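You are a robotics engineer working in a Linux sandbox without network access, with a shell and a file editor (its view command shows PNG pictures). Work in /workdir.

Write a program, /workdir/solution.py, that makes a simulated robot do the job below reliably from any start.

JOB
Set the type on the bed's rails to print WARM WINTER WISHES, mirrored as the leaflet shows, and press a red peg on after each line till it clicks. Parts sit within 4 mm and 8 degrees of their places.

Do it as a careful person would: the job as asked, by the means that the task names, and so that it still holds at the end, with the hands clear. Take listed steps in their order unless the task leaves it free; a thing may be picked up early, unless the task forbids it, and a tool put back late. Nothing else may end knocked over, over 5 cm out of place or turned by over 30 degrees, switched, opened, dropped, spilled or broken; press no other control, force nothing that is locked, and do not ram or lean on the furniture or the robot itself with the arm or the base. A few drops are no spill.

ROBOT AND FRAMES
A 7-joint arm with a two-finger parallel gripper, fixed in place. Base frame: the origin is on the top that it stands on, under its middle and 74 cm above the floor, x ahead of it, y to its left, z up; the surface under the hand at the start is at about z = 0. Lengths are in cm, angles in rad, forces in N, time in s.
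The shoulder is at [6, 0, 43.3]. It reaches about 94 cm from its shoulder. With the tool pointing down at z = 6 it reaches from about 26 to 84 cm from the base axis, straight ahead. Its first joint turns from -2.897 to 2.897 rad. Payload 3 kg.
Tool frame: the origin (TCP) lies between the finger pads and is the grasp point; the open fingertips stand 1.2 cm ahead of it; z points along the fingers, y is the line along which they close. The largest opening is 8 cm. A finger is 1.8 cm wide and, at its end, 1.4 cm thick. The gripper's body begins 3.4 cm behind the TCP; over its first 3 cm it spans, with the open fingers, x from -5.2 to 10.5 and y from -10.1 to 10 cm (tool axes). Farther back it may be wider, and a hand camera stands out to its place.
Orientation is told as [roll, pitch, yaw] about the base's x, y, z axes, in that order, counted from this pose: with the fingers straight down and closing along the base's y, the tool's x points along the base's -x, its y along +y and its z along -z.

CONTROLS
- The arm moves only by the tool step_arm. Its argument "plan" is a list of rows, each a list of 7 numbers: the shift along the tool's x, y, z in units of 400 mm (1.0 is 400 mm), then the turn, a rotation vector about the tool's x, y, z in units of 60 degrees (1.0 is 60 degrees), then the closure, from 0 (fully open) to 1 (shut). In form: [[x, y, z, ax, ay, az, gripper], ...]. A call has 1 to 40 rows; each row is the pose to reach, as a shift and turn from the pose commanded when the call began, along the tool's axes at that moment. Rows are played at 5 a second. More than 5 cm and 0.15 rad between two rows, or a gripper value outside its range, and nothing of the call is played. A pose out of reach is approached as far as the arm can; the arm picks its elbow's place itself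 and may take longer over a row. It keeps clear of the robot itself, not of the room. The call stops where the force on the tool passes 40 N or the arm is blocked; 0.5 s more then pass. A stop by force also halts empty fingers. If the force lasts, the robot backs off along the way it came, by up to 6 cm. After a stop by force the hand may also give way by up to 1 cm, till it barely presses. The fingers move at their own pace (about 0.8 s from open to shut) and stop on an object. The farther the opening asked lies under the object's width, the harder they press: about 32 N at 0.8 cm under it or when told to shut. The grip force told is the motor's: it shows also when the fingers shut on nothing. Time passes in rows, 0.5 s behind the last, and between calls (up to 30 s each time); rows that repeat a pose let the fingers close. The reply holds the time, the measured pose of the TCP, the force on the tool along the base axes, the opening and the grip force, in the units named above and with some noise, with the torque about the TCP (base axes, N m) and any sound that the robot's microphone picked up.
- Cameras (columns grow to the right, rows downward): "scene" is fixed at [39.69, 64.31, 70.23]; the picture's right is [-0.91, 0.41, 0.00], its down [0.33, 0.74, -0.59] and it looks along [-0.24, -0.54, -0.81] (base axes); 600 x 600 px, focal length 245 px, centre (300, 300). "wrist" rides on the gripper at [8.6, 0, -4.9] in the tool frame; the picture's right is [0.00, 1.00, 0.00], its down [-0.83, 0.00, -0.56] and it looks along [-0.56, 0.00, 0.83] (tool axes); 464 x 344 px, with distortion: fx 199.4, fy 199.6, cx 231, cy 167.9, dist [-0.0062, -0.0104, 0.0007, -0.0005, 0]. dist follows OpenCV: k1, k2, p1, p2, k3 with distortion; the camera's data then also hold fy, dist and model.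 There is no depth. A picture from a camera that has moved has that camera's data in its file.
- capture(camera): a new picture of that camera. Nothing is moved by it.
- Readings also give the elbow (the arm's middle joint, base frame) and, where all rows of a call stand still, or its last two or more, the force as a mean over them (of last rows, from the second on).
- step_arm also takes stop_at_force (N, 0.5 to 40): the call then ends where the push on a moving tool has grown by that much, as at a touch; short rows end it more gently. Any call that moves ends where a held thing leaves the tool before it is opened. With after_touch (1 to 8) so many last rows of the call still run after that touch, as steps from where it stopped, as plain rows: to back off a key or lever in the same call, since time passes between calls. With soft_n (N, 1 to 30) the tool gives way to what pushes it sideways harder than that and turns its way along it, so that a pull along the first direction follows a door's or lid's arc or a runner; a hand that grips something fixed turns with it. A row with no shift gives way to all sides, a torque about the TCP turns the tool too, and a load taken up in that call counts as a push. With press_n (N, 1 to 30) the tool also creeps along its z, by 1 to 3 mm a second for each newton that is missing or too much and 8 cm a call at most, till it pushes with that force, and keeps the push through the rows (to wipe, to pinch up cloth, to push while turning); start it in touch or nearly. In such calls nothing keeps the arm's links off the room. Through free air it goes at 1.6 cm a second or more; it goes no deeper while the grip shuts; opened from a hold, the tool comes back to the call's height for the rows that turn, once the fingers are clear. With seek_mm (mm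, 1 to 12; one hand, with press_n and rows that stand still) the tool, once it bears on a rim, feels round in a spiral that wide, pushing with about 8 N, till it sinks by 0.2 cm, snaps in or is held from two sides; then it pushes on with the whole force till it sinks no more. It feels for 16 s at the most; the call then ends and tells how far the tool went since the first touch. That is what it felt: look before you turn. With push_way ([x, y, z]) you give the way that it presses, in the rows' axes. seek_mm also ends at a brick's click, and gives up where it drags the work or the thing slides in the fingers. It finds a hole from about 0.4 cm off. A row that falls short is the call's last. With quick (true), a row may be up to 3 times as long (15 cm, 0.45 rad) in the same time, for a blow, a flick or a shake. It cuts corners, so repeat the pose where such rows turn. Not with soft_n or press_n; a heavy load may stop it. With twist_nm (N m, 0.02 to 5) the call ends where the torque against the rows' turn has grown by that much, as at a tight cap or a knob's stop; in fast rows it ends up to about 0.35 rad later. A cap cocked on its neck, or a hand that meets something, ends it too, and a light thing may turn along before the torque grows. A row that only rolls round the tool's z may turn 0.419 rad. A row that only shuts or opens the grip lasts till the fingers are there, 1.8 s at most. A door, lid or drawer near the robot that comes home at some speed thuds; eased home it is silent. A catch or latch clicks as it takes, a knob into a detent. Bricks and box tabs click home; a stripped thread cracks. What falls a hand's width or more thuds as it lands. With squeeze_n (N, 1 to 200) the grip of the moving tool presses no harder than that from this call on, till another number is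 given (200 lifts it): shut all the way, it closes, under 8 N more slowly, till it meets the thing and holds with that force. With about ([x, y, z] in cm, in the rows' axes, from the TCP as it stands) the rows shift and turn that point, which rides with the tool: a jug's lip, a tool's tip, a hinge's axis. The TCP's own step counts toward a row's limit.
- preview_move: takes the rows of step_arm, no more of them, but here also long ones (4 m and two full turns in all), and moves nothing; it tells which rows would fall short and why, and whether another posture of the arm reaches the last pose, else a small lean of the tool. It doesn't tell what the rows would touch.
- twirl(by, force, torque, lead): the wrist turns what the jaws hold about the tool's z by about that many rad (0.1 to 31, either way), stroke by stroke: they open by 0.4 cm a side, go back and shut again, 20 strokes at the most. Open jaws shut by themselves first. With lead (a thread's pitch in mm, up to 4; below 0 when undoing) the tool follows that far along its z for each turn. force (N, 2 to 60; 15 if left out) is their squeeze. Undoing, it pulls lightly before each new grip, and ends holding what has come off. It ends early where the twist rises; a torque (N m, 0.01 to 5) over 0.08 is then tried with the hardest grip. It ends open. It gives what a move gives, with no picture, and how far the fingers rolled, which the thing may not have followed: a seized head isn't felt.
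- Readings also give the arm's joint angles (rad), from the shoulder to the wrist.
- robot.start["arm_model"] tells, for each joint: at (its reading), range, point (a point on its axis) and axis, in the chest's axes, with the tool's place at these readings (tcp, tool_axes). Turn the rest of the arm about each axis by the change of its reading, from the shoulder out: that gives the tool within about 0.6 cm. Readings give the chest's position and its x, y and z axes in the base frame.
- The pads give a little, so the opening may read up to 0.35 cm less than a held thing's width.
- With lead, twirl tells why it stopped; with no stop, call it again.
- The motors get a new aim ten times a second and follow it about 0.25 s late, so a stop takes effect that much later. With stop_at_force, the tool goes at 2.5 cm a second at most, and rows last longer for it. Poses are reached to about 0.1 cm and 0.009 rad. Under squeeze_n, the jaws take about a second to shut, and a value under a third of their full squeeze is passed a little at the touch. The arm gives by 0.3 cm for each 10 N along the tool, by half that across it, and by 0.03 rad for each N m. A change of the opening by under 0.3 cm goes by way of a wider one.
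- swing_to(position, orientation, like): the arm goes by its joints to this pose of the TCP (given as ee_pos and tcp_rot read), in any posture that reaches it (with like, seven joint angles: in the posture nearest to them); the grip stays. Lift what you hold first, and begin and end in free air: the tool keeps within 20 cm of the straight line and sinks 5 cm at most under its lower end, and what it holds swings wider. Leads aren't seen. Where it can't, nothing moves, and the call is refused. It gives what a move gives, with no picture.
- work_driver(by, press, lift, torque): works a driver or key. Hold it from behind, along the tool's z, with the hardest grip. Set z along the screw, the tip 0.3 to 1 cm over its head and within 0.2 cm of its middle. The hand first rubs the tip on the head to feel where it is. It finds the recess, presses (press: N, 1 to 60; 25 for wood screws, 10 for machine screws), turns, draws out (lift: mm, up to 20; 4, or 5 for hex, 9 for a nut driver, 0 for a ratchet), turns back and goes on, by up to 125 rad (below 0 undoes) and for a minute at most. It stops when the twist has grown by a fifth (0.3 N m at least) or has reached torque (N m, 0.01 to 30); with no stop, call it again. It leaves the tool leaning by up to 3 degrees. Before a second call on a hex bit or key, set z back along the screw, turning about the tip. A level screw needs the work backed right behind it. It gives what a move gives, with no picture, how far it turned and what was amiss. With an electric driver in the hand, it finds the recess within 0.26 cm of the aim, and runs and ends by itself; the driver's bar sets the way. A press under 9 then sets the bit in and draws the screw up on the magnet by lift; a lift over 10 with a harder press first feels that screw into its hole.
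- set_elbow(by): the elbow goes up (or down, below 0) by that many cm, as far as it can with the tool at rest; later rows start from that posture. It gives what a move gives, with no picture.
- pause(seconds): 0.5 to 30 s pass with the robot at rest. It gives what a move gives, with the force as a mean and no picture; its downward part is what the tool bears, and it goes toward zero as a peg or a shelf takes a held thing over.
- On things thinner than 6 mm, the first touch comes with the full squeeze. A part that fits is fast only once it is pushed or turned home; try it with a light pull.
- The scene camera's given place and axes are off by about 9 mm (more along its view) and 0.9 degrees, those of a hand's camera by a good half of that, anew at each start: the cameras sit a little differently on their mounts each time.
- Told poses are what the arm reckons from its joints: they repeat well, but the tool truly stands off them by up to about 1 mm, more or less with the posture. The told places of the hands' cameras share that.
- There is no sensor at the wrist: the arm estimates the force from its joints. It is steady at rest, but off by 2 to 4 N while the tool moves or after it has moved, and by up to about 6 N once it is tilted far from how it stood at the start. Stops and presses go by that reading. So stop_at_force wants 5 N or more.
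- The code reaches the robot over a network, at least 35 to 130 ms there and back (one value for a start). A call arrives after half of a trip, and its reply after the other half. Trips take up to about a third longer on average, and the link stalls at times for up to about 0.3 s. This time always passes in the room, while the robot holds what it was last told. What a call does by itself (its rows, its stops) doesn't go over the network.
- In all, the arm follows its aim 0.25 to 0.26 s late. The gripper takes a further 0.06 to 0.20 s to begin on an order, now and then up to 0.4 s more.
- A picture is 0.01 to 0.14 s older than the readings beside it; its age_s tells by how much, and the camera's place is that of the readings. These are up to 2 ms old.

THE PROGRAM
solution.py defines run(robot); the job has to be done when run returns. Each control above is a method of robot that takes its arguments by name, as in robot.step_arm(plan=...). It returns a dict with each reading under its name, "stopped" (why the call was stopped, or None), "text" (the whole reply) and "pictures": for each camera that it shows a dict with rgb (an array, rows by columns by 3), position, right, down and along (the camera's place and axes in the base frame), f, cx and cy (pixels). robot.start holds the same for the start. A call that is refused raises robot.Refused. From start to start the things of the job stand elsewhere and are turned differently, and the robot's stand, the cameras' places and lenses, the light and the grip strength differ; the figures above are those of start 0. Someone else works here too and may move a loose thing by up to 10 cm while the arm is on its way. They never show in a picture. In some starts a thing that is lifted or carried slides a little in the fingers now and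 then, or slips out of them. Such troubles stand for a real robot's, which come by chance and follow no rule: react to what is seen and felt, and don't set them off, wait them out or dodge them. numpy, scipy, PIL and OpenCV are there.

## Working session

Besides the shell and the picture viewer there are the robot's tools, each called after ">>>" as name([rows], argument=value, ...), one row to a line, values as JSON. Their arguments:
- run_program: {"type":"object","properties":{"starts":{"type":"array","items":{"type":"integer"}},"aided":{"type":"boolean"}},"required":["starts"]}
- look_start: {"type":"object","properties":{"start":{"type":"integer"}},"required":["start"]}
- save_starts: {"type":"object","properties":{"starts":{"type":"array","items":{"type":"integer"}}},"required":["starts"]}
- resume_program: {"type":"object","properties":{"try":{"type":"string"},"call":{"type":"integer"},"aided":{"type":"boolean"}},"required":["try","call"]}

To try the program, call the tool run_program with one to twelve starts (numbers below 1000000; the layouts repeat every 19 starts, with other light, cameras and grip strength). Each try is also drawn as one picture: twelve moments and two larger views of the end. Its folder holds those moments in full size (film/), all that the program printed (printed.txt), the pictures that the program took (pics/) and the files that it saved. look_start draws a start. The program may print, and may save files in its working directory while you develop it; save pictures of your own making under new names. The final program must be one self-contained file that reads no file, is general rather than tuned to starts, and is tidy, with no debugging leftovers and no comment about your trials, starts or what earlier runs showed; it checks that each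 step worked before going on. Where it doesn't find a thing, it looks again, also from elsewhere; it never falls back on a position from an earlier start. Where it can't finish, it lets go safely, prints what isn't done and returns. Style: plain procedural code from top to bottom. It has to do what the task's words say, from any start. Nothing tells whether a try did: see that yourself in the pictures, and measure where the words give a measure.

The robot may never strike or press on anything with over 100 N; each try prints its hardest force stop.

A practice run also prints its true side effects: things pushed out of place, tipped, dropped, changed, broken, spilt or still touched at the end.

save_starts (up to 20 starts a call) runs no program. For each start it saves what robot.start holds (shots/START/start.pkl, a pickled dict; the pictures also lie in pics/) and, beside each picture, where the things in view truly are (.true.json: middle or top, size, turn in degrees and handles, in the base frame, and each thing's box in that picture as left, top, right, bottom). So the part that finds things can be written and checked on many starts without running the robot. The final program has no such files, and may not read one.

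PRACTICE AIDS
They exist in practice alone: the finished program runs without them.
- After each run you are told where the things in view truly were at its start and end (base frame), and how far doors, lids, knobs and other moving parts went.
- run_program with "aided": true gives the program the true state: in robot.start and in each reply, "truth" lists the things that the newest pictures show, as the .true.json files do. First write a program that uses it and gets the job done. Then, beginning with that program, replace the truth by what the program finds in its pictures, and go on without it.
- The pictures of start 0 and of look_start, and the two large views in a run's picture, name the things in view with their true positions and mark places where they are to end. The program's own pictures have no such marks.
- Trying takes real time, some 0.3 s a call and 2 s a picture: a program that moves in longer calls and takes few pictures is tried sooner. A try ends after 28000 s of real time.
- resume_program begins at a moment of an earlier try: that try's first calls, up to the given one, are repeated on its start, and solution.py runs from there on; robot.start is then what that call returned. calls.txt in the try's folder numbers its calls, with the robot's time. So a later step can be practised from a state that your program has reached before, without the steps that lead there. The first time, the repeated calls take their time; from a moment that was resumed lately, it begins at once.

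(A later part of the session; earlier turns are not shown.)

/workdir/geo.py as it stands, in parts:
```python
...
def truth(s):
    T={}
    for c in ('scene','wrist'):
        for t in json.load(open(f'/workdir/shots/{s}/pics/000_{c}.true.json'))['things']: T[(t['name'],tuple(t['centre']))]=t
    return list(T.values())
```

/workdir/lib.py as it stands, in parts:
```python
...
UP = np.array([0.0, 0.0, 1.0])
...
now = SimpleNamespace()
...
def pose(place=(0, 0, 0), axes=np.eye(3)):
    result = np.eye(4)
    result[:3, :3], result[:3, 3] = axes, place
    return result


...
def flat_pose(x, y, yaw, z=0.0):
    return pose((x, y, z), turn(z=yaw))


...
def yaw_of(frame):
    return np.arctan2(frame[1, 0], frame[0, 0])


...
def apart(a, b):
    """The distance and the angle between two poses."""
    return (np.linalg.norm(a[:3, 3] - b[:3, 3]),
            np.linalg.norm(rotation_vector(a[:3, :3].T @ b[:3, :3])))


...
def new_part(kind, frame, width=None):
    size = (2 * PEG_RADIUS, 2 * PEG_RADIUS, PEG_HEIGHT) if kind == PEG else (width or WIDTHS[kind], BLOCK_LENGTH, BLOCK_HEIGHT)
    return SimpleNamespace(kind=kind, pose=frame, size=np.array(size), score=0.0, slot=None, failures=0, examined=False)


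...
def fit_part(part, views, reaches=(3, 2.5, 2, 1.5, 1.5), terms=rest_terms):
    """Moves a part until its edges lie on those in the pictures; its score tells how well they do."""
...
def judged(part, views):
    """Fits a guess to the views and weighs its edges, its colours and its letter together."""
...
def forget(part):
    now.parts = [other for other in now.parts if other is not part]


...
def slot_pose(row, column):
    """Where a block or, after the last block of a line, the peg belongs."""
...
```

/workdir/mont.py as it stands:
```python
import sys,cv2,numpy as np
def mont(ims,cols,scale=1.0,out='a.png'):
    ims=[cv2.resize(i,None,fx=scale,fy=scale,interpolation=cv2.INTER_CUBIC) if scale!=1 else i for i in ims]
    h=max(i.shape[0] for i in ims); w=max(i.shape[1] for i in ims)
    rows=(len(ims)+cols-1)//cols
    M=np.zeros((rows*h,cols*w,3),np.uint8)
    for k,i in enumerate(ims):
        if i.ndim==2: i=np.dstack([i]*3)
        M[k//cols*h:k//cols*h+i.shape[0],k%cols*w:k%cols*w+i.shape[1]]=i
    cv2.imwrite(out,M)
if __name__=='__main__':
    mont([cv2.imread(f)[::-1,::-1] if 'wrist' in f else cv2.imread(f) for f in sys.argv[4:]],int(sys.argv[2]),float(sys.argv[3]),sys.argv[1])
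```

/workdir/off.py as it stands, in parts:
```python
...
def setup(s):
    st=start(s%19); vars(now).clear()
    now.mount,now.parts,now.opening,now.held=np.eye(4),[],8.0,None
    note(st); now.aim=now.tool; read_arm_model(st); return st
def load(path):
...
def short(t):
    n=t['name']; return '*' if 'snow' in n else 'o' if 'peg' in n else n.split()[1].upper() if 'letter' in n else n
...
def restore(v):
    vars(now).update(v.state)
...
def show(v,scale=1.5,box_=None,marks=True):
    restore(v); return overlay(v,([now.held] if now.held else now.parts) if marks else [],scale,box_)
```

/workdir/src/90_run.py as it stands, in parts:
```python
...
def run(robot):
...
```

```bash
cd /workdir && for s in 0 1 4 8; do echo == $s; grep -E "\] (down|sought|slid)" runs/014_start$s/log.txt | sed 's/^\[[0-9]* [0-9]* c[0-9]* v[0-9]*\] //' | awk '{printf "%s | ", $0; if ($1=="slid") print ""}' | cut -c1-200 | head -18; echo; done; cat off.py; cat t16.py
```

```text
== 0
down [-0.27, 0.05, 0.3] [2.7, 3.9, -1.5] | sought [-0.33, 0.05, 0.07] [-1.9, 1.1, 0.8] | slid [-0.26, 0.05, 0.08] [4.3, 4.3, -0.9] | 
down [-0.22, -0.03, 0.06] [-0.5, 1.3, 0.4] | slid [-0.0, -0.01, 0.06] [0.6, 2.1, -0.4] | 
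down [-0.16, 0.02, 0.09] [-0.2, 0.1, -0.4] | slid [-0.14, 0.04, 0.1] [1.4, 2.9, -0.6] | 
down [-0.2, 0.0, -0.01] [0.2, 0.5, 1.3] | slid [-0.03, -0.04, -0.01] [0.0, 0.9, -1.0] | 
down [-0.19, -0.05, 0.06] [-0.1, -0.1, -0.2] | slid [-0.06, -0.02, 0.06] [-0.1, 0.6, -0.1] | 
down [-0.2, 0.03, 0.05] [-1.6, -0.6, 0.3] | slid [-0.07, 0.04, 0.04] [-0.5, 0.8, -1.1] | 
down [-0.21, -0.05, 0.05] [-0.3, 0.8, -1.4] | slid [-0.06, -0.03, 0.03] [3.0, 1.4, -0.3] | 
down [-0.17, -0.02, 0.01] [-0.3, -0.1, 0.4] | slid [0.04, -0.04, 0.0] [-0.5, 0.4, -0.2] | 
down [-0.21, 0.01, -0.01] [0.6, -1.1, 0.6] | slid [-0.02, -0.01, 0.02] [0.9, 0.0, 0.7] | 
down [-0.19, 0.02, 0.03] [-1.1, -0.9, 0.9] | slid [0.06, 0.0, 0.06] [0.0, 0.6, -1.2] | 
down [-0.16, 0.02, 0.05] [-0.2, 0.2, 0.2] | slid [-0.0, 0.03, 0.05] [-0.2, 0.7, -0.3] | 
down [-0.16, -0.03, -0.01] [0.0, -0.4, -0.1] | slid [-0.07, 0.0, 0.01] [-0.2, 0.3, -0.6] | 
down [-0.18, 0.03, -0.05] [-0.9, 0.2, 0.1] | slid [-0.02, 0.05, -0.05] [-0.6, 1.9, -0.9] | 
down [-0.23, 0.02, 0.03] [-1.5, -0.4, 1.2] | slid [0.07, 0.02, 0.02] [-0.4, 1.1, -0.8] | 
down [-0.27, 0.06, -0.07] [-0.2, 0.3, -1.3] | slid [-0.02, 0.05, -0.07] [0.2, 1.9, -1.2] | 
down [-0.21, -0.06, 0.02] [-0.3, -0.3, -0.3] | slid [-0.03, 0.01, 0.03] [0.4, -0.1, 0.3] | 
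down [-0.17, 0.01, 0.09] [-1.8, 0.5, 0.1] | slid [-0.05, -0.06, 0.1] [0.2, -0.8, -0.1] | 
down [-0.02, 0.0, -0.07] [0.1, 0.5, -2.7] | down [-0.03, -0.0, -0.01] [0.2, 0.1, -3.1] | down [-0.07, 0.0, 1.12] [0.5, 1.1, -0.3] | sought [-0.09, -0.01, 0.04] [0.0, 0.1, 0.9] | 

== 1
down [-0.19, -0.02, 0.02] [0.5, 1.3, 0.5] | slid [-0.03, -0.01, 0.04] [0.8, 0.3, 0.5] | 
down [-0.21, 0.01, 0.01] [0.7, 1.3, 1.0] | slid [-0.19, 0.02, 0.04] [4.9, 0.9, -1.3] | 
down [-0.31, 0.05, 0.49] [4.6, -0.2, 0.3] | sought [-0.77, 0.11, -0.08] [2.9, 6.8, 7.4] | slid [-0.32, 0.11, -0.07] [8.4, 4.8, 5.6] | 
down [-0.19, 0.04, 0.04] [0.1, 0.0, 1.5] | slid [-0.1, 0.01, 0.06] [3.8, -0.8, 0.4] | 
down [-0.2, 0.02, -0.03] [1.0, 0.3, -0.1] | slid [-0.06, 0.02, -0.01] [1.1, 0.4, -0.2] | 
down [-0.2, 0.03, 0.07] [0.3, 0.4, 0.3] | slid [-0.06, -0.01, 0.07] [0.3, -0.2, 0.5] | 
down [-0.2, 0.02, 0.01] [0.3, -0.2, 0.8] | slid [-0.07, 0.02, 0.03] [-0.1, 0.0, -0.4] | 
down [-0.2, -0.01, -0.03] [-0.1, -0.8, -0.2] | slid [0.03, -0.01, -0.05] [2.6, -1.9, -0.7] | 
down [-0.21, 0.02, 0.04] [0.4, 0.0, -0.7] | slid [-0.08, 0.03, 0.09] [4.3, -0.7, -1.6] | 
down [-0.26, -0.0, 0.0] [0.9, -0.4, -0.2] | slid [0.06, -0.01, -0.0] [0.4, -0.3, 0.2] | 
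down [-0.17, 0.01, 0.02] [0.5, -0.2, 0.0] | slid [-0.04, 0.03, 0.06] [0.1, 0.2, -0.5] | 
down [-0.31, -0.04, 0.63] [0.4, 0.4, 0.7] | sought [-0.75, 0.15, 0.13] [-0.5, 1.4, -0.1] | slid [-0.27, 0.14, 0.16] [11.1, 0.1, -2.7] | 
down [-0.28, -0.02, -0.12] [2.3, -0.8, 0.3] | slid [-0.26, 0.01, -0.04] [8.3, -0.3, -1.3] | 
down [-0.19, 0.01, -0.02] [-0.1, 1.4, -0.4] | slid [-0.08, -0.0, 0.01] [1.1, 0.1, -0.4] | 
down [-0.16, 0.02, -0.01] [0.1, -0.5, -0.2] | slid [-0.07, 0.03, 0.01] [2.1, -0.8, -0.7] | 
down [-0.17, -0.01, -0.02] [0.1, 0.1, 0.3] | slid [-0.0, -0.01, -0.01] [0.4, 1.1, -0.6] | 
down [-0.16, 0.0, 0.05] [0.8, -1.1, 0.8] | slid [-0.04, -0.01, 0.07] [1.2, -1.1, 0.2] | 
down [0.09, 0.03, -0.03] [-1.5, -0.7, -0.8] | down [-0.03, 0.02, 0.14] [2.8, -0.5, 0.2] | sought [-0.08, 0.02, 0.03] [1.8, 1.1, 0.0] | down [0.0, -0.01, -0.03] [-0.6, 0.0, 0.3] | 

== 4
down [-0.14, 0.08, 0.05] [-1.0, 0.6, 0.5] | slid [-0.08, 0.04, 0.05] [0.2, 0.6, -0.1] | 
down [-0.29, 0.05, 0.01] [-0.7, 0.3, 0.7] | slid [-0.15, 0.03, 0.06] [7.2, 4.8, -2.4] | 
down [-0.21, 0.03, 0.07] [0.2, -0.4, 1.5] | slid [-0.01, 0.03, 0.05] [1.8, 0.1, 1.1] | 
down [-0.2, 0.05, 0.04] [-0.5, 0.6, 1.4] | slid [-0.01, 0.06, 0.06] [1.4, -0.7, 0.1] | 
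down [-0.14, 0.03, -0.01] [0.3, 0.7, 1.6] | slid [-0.09, 0.02, -0.0] [3.1, -0.3, 0.1] | 
down [-0.17, 0.05, 0.05] [-0.5, 1.5, 0.1] | slid [0.01, 0.04, 0.04] [0.2, 0.9, 0.1] | 
down [-0.18, 0.02, -0.0] [0.5, 1.4, 1.6] | slid [-0.04, 0.02, -0.0] [2.3, 0.3, 1.0] | 
down [-0.21, 0.05, 0.02] [-0.3, -0.1, 2.6] | slid [-0.05, 0.01, 0.01] [0.6, 0.1, 1.8] | 
down [-0.19, 0.02, 0.35] [2.0, 0.2, 0.3] | sought [-0.05, 0.13, -0.09] [-4.4, 1.2, 10.4] | slid [-0.04, 0.14, -0.09] [-1.9, 4.2, 10.2] | 
down [-0.16, 0.04, -0.0] [1.4, 1.1, 1.4] | slid [-0.09, 0.03, -0.0] [1.8, 0.9, 0.5] | 
down [-0.23, 0.03, 0.03] [1.3, 1.0, 2.2] | slid [-0.01, 0.08, 0.05] [0.5, 1.0, 1.5] | 
down [-0.17, 0.04, -0.04] [0.3, 1.4, 1.7] | slid [-0.05, 0.05, -0.04] [0.9, 1.5, 1.7] | 
down [-0.19, 0.03, 0.01] [1.2, 1.0, 2.4] | slid [-0.01, 0.04, 0.01] [2.8, 0.0, 1.5] | 
down [-0.18, 0.02, 0.08] [0.0, 0.4, 2.1] | slid [-0.07, 0.03, 0.08] [1.5, 0.7, 1.5] | 
down [-0.18, 0.02, 0.06] [-0.1, 1.4, 1.4] | slid [-0.06, 0.03, 0.05] [1.1, 0.5, 0.9] | 
down [-0.27, 0.07, -0.01] [0.9, 0.0, 1.9] | slid [0.03, 0.03, -0.02] [2.2, -0.4, 0.7] | 
down [-0.19, 0.0, 0.01] [0.8, -0.8, 0.4] | slid [-0.04, 0.02, 0.01] [2.1, -0.6, 0.0] | 
down [0.04, 0.01, 1.12] [-0.2, 0.8, 0.7] | sought [0.13, 0.06, -0.02] [0.3, 0.7, 1.4] | down [0.09, 0.04, 0.0] [0.1, 1.3, 1.9] | down [-0.01, 0.05, -0.04] [-0.3, 1.8, -1.1] | 

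== 8
down [-0.18, 0.02, 0.08] [1.3, -0.5, 1.7] | slid [-0.03, 0.02, 0.08] [2.4, 1.8, 0.6] | 
down [-0.2, -0.01, 0.02] [-0.1, -0.4, 1.4] | slid [0.01, -0.0, -0.0] [-0.3, -0.3, 1.0] | 
down [-0.22, 0.01, -0.01] [-0.8, -1.1, 1.1] | slid [-0.01, 0.03, 0.0] [-0.2, -1.0, 0.8] | 
down [-0.19, 0.06, -0.05] [-0.8, -0.5, 1.3] | slid [-0.01, 0.0, -0.06] [-0.7, -0.4, 0.8] | 
down [-0.24, 0.05, -0.01] [0.2, -0.2, 1.3] | slid [0.04, 0.03, -0.02] [0.4, -0.2, 0.6] | 
down [-0.15, 0.04, 0.02] [-0.8, -1.1, 1.0] | slid [-0.07, -0.06, 0.02] [-0.7, -0.4, 0.2] | 
down [-0.18, 0.02, 0.04] [1.1, 0.0, 0.3] | slid [-0.05, 0.01, 0.04] [0.4, 0.7, 0.3] | 
down [-0.2, 0.01, 0.02] [0.4, 0.1, 1.1] | slid [0.0, -0.01, 0.02] [0.7, 0.1, 0.3] | 
down [-0.21, 0.0, 0.06] [-0.5, -0.1, 0.8] | slid [0.02, -0.01, 0.06] [-0.7, 0.1, 0.0] | 
down [-0.21, -0.0, 0.02] [0.2, 0.1, 1.4] | slid [0.04, 0.02, -0.0] [0.0, 0.1, 0.6] | 
down [-0.19, -0.02, -0.01] [-1.2, 0.1, 0.9] | slid [-0.06, 0.0, -0.01] [-1.0, 0.3, 0.2] | 
down [-0.22, -0.02, -0.04] [0.0, 0.0, 0.5] | slid [-0.09, -0.01, -0.01] [0.4, 3.4, -0.2] | 
down [-0.17, -0.03, -0.0] [-0.4, -0.4, 1.7] | slid [-0.07, -0.02, 0.01] [-0.8, 1.6, 1.3] | 
down [-0.24, -0.02, 0.03] [-0.6, -0.3, 0.4] | slid [-0.11, -0.02, 0.05] [-0.7, 2.5, 0.0] | 
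down [-0.25, 0.05, 0.01] [0.2, 0.2, 1.1] | slid [0.02, 0.01, 0.02] [0.5, 0.9, 0.4] | 
down [-0.23, 0.0, -0.03] [-0.3, -0.6, 0.2] | slid [-0.01, -0.03, -0.04] [-0.6, 0.9, -0.6] | 
down [-0.25, 0.0, 0.05] [-1.1, -0.4, 0.2] | slid [0.04, 0.03, 0.07] [-1.1, -0.3, -0.8] | 
down [0.03, -0.01, 1.12] [-0.9, -1.4, 0.7] | sought [0.13, 0.03, -0.06] [0.8, -1.3, 0.4] | down [0.06, 0.02, 1.04] [0.3, -0.2, -0.4] | sought [0.13, -0.02, 0.0] [-0.5, -0.7, 1.9] | down [0.0, 0.01, -0

import pickle,sys,types
sys.path.insert(0,'/workdir')
import lib
from lib import *
from geo import start,truth
from mont import mont
def setup(s):
    st=start(s%19); vars(now).clear()
    now.mount,now.parts,now.opening,now.held=np.eye(4),[],8.0,None
    note(st); now.aim=now.tool; read_arm_model(st); return st
def load(path):
    V=[]
    with open(path+'/views.pkl','rb') as f:
        while True:
            try: V.append(SimpleNamespace(maps={},**pickle.load(f)))
            except EOFError:
                if int(path.split('/')[-1][:3])<=5:
                    for v in V: v.centre=v.centre-0.5
                return V
import os,glob
np.set_printoptions(precision=3,suppress=True,linewidth=200)
def calib(run,n=None):
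    s=int(run.split('start')[1]); setup(s); V=load(run); W=[v for v in V[2:] if v.on_hand]
    if os.path.exists(run+'/cal.pkl'): now.mount,now.bed=pickle.load(open(run+'/cal.pkl','rb'))
    else:
        now.bed=find_mat(V[:1])[1]; calibrate(W[:4]); calibrate(W[:n or 16]); pickle.dump((now.mount,now.bed),open(run+'/cal.pkl','wb'))
    now.leaflet = now.bed @ pose((*LEAFLET_FOOT, 0), turn(x=np.pi / 2 - LEAFLET_LEAN))
    return s,W
def rect(v,frame,w,h,s,img=None):
    X,Y=np.meshgrid(np.arange(-w/2+s/2,w/2,s),np.arange(h/2-s/2,-h/2,-s))
    uv=project(v,carry(frame,np.dstack([X,Y,0*X]))).astype(np.float32)
    return cv2.remap(v.rgb if img is None else img,uv,None,cv2.INTER_CUBIC), cv2.remap(open_view(v),uv,None,cv2.INTER_LINEAR)
RUNS=sorted(glob.glob('runs/00[456]_*'))
lib.DBG=lambda *a:print(*[np.round(x, 2).tolist() if isinstance(x, (np.ndarray, float)) else x for x in a])

def prep(run):
    d=lib.DBG; lib.DBG=lambda *a:None
    s,W=calib(run); find_leaflet(W[:16]); learn_wood(W[:16]); lib.DBG=d
    return s,W
def short(t):
    n=t['name']; return '*' if 'snow' in n else 'o' if 'peg' in n else n.split()[1].upper() if 'letter' in n else n
def crop(v,c,half=3.2,px=160,parts=()):
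    cam=camera_of(v); d=np.linalg.norm(c-cam[:3,3]); p=project(v,c); r=half*200/local(cam,c)[2]
    k=px/(2*r); M=np.array([[-k,0,px/2+k*p[0]],[0,-k,px/2+k*p[1]]])
    im=cv2.warpAffine(v.rgb[:,:,::-1],M,(px,px),flags=cv2.INTER_CUBIC)
    im=np.clip(im*(170/max(np.percentile(im,95),40)),0,255).astype(np.uint8).copy()
    for part in parts:
        pts,shown=facing_edges(part,local(part.pose,cam[:3,3]))
        q=project(v,carry(part.pose,pts[shown]))@M[:,:2].T+M[:,2]
        for a in q: cv2.circle(im,(int(a[0]*8),int(a[1]*8)),6,(255,255,0),-1,cv2.LINE_AA,3)
    return im
def restore(v):
    vars(now).update(v.state)
def overlay(v,parts,scale=2.0,box_=None):
    im=cv2.resize(v.rgb[:,:,::-1],None,fx=scale,fy=scale,interpolation=cv2.INTER_CUBIC)
    im=np.clip(im*(190/max(np.percentile(im,95),40)),0,255).astype(np.uint8).copy()
    for part in parts:
        pts,shown=facing_edges(part,local(part.pose,camera_of(v)[:3,3])); sp=carry(part.pose,pts[shown])
        sp=sp[(local(camera_of(v),sp)[:,2]>2)&sees(v,sp)]
        for a in (project(v,sp)+.5)*scale-.5: cv2.circle(im,(int(a[0]*8),int(a[1]*8)),8,(255,255,0),-1,cv2.LINE_AA,3)
    if box_: im=im[int(box_[1]*scale):int(box_[3]*scale),int(box_[0]*scale):int(box_[2]*scale)]
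    im=im[::-1,::-1].copy(); cv2.putText(im,str(v.number),(4,18),0,0.6,(0,255,255),2)
    return im
def show(v,scale=1.5,box_=None,marks=True):
    restore(v); return overlay(v,([now.held] if now.held else now.parts) if marks else [],scale,box_)
from off import *
import multiprocessing as mp, re
cv2.setNumThreads(1)
def one(run):
  V={v.number:v for v in load(run)}; setup(0); out=[]; ims=[]
  for l in open(run+'/log.txt'):
    m=re.match(r'\[.* v(\d+)\] again (\S)',l)
    if not m: continue
    v=V[int(m[1])]; restore(v); c=v.tool[:3,3]+5.5*v.tool[:3,2]*0-5.5*UP
    P=[p for p in now.parts if p.kind==m[2]]
    p=min(P,key=lambda p:np.linalg.norm(p.pose[:3,3]-c))
    if np.linalg.norm(p.pose[:3,3]-c)>3: continue
    forget(p); q=identify(p.pose[:3,3],[v],[p])
    T=[t for t in v.truth or [] if np.linalg.norm(np.array(t['centre'])-p.pose[:3,3])<1.5]
    e=local(v.tool,T[0]['centre'])-local(v.tool,q.pose[:3,3]) if T else np.full(3,np.nan); out.append([*e,q.worth])
    if q.worth<0.7 or q.kind!=p.kind or np.abs(e).max()>0.25 or q.kind=='o':
        print(run[5:],v.number,p.kind,q.kind,'%.2f %.2f %.2f'%(q.worth,q.score,q.read),e.round(2),'tilt %.0f'%np.degrees(np.arccos(np.clip(q.pose[2,2],-1,1))))
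        if q.worth<0.7: im=crop(v,p.pose[:3,3],parts=[q],px=200); cv2.putText(im,'%s %d'%(run[-2:],v.number),(2,12),0,0.42,(255,255,255)); ims.append(im)
  print(run,len(out),np.nanmean(out,0).round(2),np.nanstd(out,0).round(2)); return ims
with mp.Pool(2) as P: res=P.map(one,sorted(glob.glob('runs/%s*'%sys.argv[1])))
mont([i for r in res for i in r][:36],9,1,'b.png')
```

```bash
cd /workdir && export OMP_NUM_THREADS=1 OPENBLAS_NUM_THREADS=1 && cat > t17.py <<'EOF'
from off import *
import multiprocessing as mp, re
cv2.setNumThreads(1)
def one(run):
  V={v.number:v for v in load(run)}; setup(0); out=[]
  for l in open(run+'/log.txt'):
    m=re.match(r'\[.* v(\d+)\] again ([HS])',l)
    if not m: continue
    v=V[int(m[1])]; restore(v); c=v.tool[:3,3]-5.5*UP
    p=min([p for p in now.parts if p.kind==m[2]],key=lambda p:np.linalg.norm(p.pose[:3,3]-c))
    T=[t for t in v.truth or [] if np.linalg.norm(np.array(t['centre'])-p.pose[:3,3])<1.5]
    forget(p); r=[]
    for f in (0,np.pi):
        q=judged(new_part(p.kind,p.pose@flat_pose(0,0,f)),[v]); r.append((round(np.degrees(yaw_of(q.pose))),round(q.score,3),round(q.read,3)))
    out.append((run[5:],m[2],r,[{k:t[k] for k in t if k in('name','turn','yaw','turn_deg')} for t in T]))
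  last=[V[k] for k in sorted(V)[-2:]]; restore(last[-1]); lib.DBG=lambda *a:None
  w=[]
  for p in list(now.parts):
      goal=slot_pose(*p.slot); s=new_part(p.kind,goal); forget(p); judged(fit_part(s,last,(4,3)),last); now.parts.append(p)
      w.append('%s %.2f/%.2f/%.2f'%(p.kind,s.worth,s.read,apart(s.pose,goal)[0]))
  out.append(' '.join(w)); out.append(str(last[-1].truth[0])); out.append('bed %.0f '%np.degrees(yaw_of(now.bed))+str([(short(t),t.get('turn')) for t in last[-1].truth]))
  return out
with mp.Pool(2) as P:
    for r in P.map(one,sorted(glob.glob('runs/%s*'%sys.argv[1]))):
        for x in r: print(x)
EOF
python t17.py 014
```

```text
('014_start0', 'S', [(-163, np.float64(0.665), np.float64(0.927)), (17, np.float64(0.645), np.float64(0.865))], [{'name': 'letter s block', 'yaw': -163.0}])
('014_start0', 'H', [(4, np.float64(0.785), np.float64(0.961)), (-176, np.float64(0.741), np.float64(0.943))], [{'name': 'letter h block', 'yaw': 3.0}])
('014_start0', 'S', [(80, np.float64(0.641), np.float64(0.929)), (-100, np.float64(0.564), np.float64(0.922))], [{'name': 'letter s block', 'yaw': 81.0}])
('014_start0', 'S', [(59, np.float64(0.767), np.float64(0.947)), (-120, np.float64(0.715), np.float64(0.917))], [{'name': 'letter s block', 'yaw': 59.0}])
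('014_start0', 'S', [(59, np.float64(0.751), np.float64(0.966)), (-120, np.float64(0.715), np.float64(0.954))], [{'name': 'letter s block', 'yaw': 59.0}])
W 0.95/0.96/0.04 A 0.80/0.96/0.04 R 0.83/0.97/0.06 M 0.86/0.96/0.13 * 1.01/0.97/0.12 W 1.01/0.96/0.12 I 1.01/0.97/0.13 N 0.92/0.97/0.12 T 1.00/0.97/0.11 E 1.02/0.96/0.07 R 0.96/0.85/0.06 W 0.89/0.96/0.04 I 0.77/0.97/0.08 S 0.78/0.97/0.07 H 0.42/0.67/0.05 E 0.53/0.78/0.05 S 0.83/0.93/0.19 o 0.78/1.00/0.07 o 0.81/1.00/0.12 o 0.78/1.00/0.12
{'name': 'letter w block', 'centre': [40.6, -0.9, 3.2], 'size': [3.0, 3.0, 2.3], 'yaw': -135.0, 'tilt': 0, 'foot_top_z': [2.1, 4.4]}
bed -135 [('W', None), ('A', None), ('R', None), ('M', None), ('*', None), ('W', None), ('I', None), ('N', None), ('T', None), ('E', None), ('R', None), ('W', None), ('I', None), ('S', None), ('H', None), ('E', None)]
('014_start1', 'S', [(160, np.float64(0.64), np.float64(0.951)), (-20, np.float64(0.599), np.float64(0.921))], [{'name': 'letter s block', 'yaw': 160.0}])
('014_start1', 'H', [(-155, np.float64(0.836), np.float64(0.957)), (25, np.float64(0.794), np.float64(0.949))], [{'name': 'letter h block', 'yaw': -155.0}])
('014_start1', 'S', [(-13, np.float64(0.871), np.float64(0.964)), (167, np.float64(0.816), np.float64(0.935))], [{'name': 'letter s block', 'yaw': -13.0}])
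W 0.97/0.97/0.01 A 0.87/0.97/0.05 R 0.89/0.96/0.10 M 0.88/0.96/0.15 * 1.01/0.93/0.06 W 0.92/0.97/0.18 I 0.84/0.96/0.24 N 0.85/0.98/0.20 T 0.96/0.97/0.18 E 1.01/0.96/0.22 R 1.02/0.93/0.21 W 0.71/0.96/0.12 I 0.67/0.96/0.20 S 0.79/0.96/0.14 H 0.86/0.95/0.23 E 0.97/0.95/0.25 S 0.98/0.94/0.24 o 0.79/1.00/0.18 o 0.79/1.00/0.20 o 0.77/1.00/0.19
{'name': 'letter w block', 'centre': [28.0, -19.7, 3.2], 'size': [3.0, 3.0, 2.3], 'yaw': -180.0, 'tilt': 0, 'foot_top_z': [2.1, 4.4]}
bed -180 [('W', None), ('A', None), ('R', None), ('M', None), ('*', None), ('W', None), ('I', None), ('N', None), ('T', None), ('E', None), ('R', None), ('W', None), ('I', None), ('S', None), ('H', None), ('E', None)]
('014_start4', 'S', [(-58, np.float64(0.757), np.float64(0.954)), (122, np.float64(0.692), np.float64(0.938))], [{'name': 'letter s block', 'yaw': -58.0}])
('014_start4', 'H', [(-7, np.float64(0.792), np.float64(0.948)), (173, np.float64(0.781), np.float64(0.94))], [{'name': 'letter h block', 'yaw': -7.0}])
('014_start4', 'H', [(30, np.float64(0.795), np.float64(0.931)), (-150, np.float64(0.752), np.float64(0.921))], [{'name': 'letter h block', 'yaw': 30.0}])
('014_start4', 'H', [(30, np.float64(0.915), np.float64(0.965)), (-150, np.float64(0.876), np.float64(0.946))], [{'name': 'letter h block', 'yaw': 30.0}])
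('014_start4', 'S', [(-172, np.float64(0.703), np.float64(0.952)), (8, np.float64(0.634), np.float64(0.936))], [])
W 1.03/0.97/0.11 A 1.01/0.97/0.02 R 1.04/0.97/0.07 M 0.94/0.97/0.07 * 0.99/0.92/0.11 W 1.12/0.97/0.07 I 0.89/0.97/0.12 N 1.05/0.98/0.13 T 1.08/0.97/0.12 E 1.02/0.96/0.10 R 1.09/0.91/0.17 W 1.04/0.96/0.08 I 0.97/0.99/0.10 S 0.98/0.95/0.09 H 0.97/0.97/0.10 E 1.05/0.95/0.13 S 1.06/0.92/0.13 o 0.82/1.00/0.08 o 0.85/1.00/0.12 o 0.86/1.00/0.13
{'name': 'letter w block', 'centre': [44.1, 2.7, 3.2], 'size': [3.0, 3.0, 2.3], 'yaw': -135.0, 'tilt': 0, 'foot_top_z': [2.1, 4.4]}
bed -135 [('W', None), ('A', None), ('R', None), ('M', None), ('*', None), ('W', None), ('I', None), ('N', None), ('T', None), ('E', None), ('R', None), ('W', None), ('I', None), ('S', None), ('H', None), ('E', None)]
('014_start8', 'S', [(-117, np.float64(0.708), np.float64(0.948)), (64, np.float64(0.657), np.float64(0.932))], [])
('014_start8', 'H', [(-87, np.float64(0.86), np.float64(0.937)), (93, np.float64(0.816), np.float64(0.922))], [{'name': 'letter h block', 'yaw': -88.0}])
('014_start8', 'S', [(-107, np.float64(0.85), np.float64(0.943)), (73, np.float64(0.797), np.float64(0.911))], [{'name': 'letter s block', 'yaw': -107.0}])
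W 1.07/0.97/0.13 A 0.96/0.97/0.10 R 0.94/0.97/0.09 M 0.94/0.96/0.05 * 1.09/0.93/0.01 W 1.12/0.96/0.09 I 1.06/0.98/0.08 N 1.02/0.98/0.09 T 1.01/0.98/0.06 E 1.00/0.96/0.08 R 1.08/0.90/0.10 W 0.97/0.96/0.03 I 0.91/0.98/0.03 S 0.90/0.96/0.02 H 0.87/0.92/0.11 E 0.80/0.81/0.05 S 0.93/0.90/0.03 o 0.85/1.00/0.07 o 0.85/1.00/0.10 o 0.86/1.00/0.10
{'name': 'letter w block', 'centre': [24.5, 38.0, 3.2], 'size': [3.0, 3.0, 2.3], 'yaw': -90.0, 'tilt': 0, 'foot_top_z': [2.1, 4.4]}
bed -90 [('W', None), ('A', None), ('R', None), ('M', None), ('*', None), ('W', None), ('I', None), ('N', None), ('T', None), ('E', None), ('R', None), ('W', None), ('I', None), ('S', None), ('H', None), ('E', None)]
```

```bash
cd /workdir && export OMP_NUM_THREADS=1 OPENBLAS_NUM_THREADS=1 && tail -2 runs/014_start0/log.txt && python - <<'EOF'
from off import *
V=load('runs/014_start0'); setup(0)
mont([show(v,1.5,None,False) for v in (V[-2],V[-1],V[2])],2,1,'a.png')
EOF
```

```text
[882 626 c436 v118] travel 0 1.8 70
[889 634 c439 v119] travel 0 1.8 26
```

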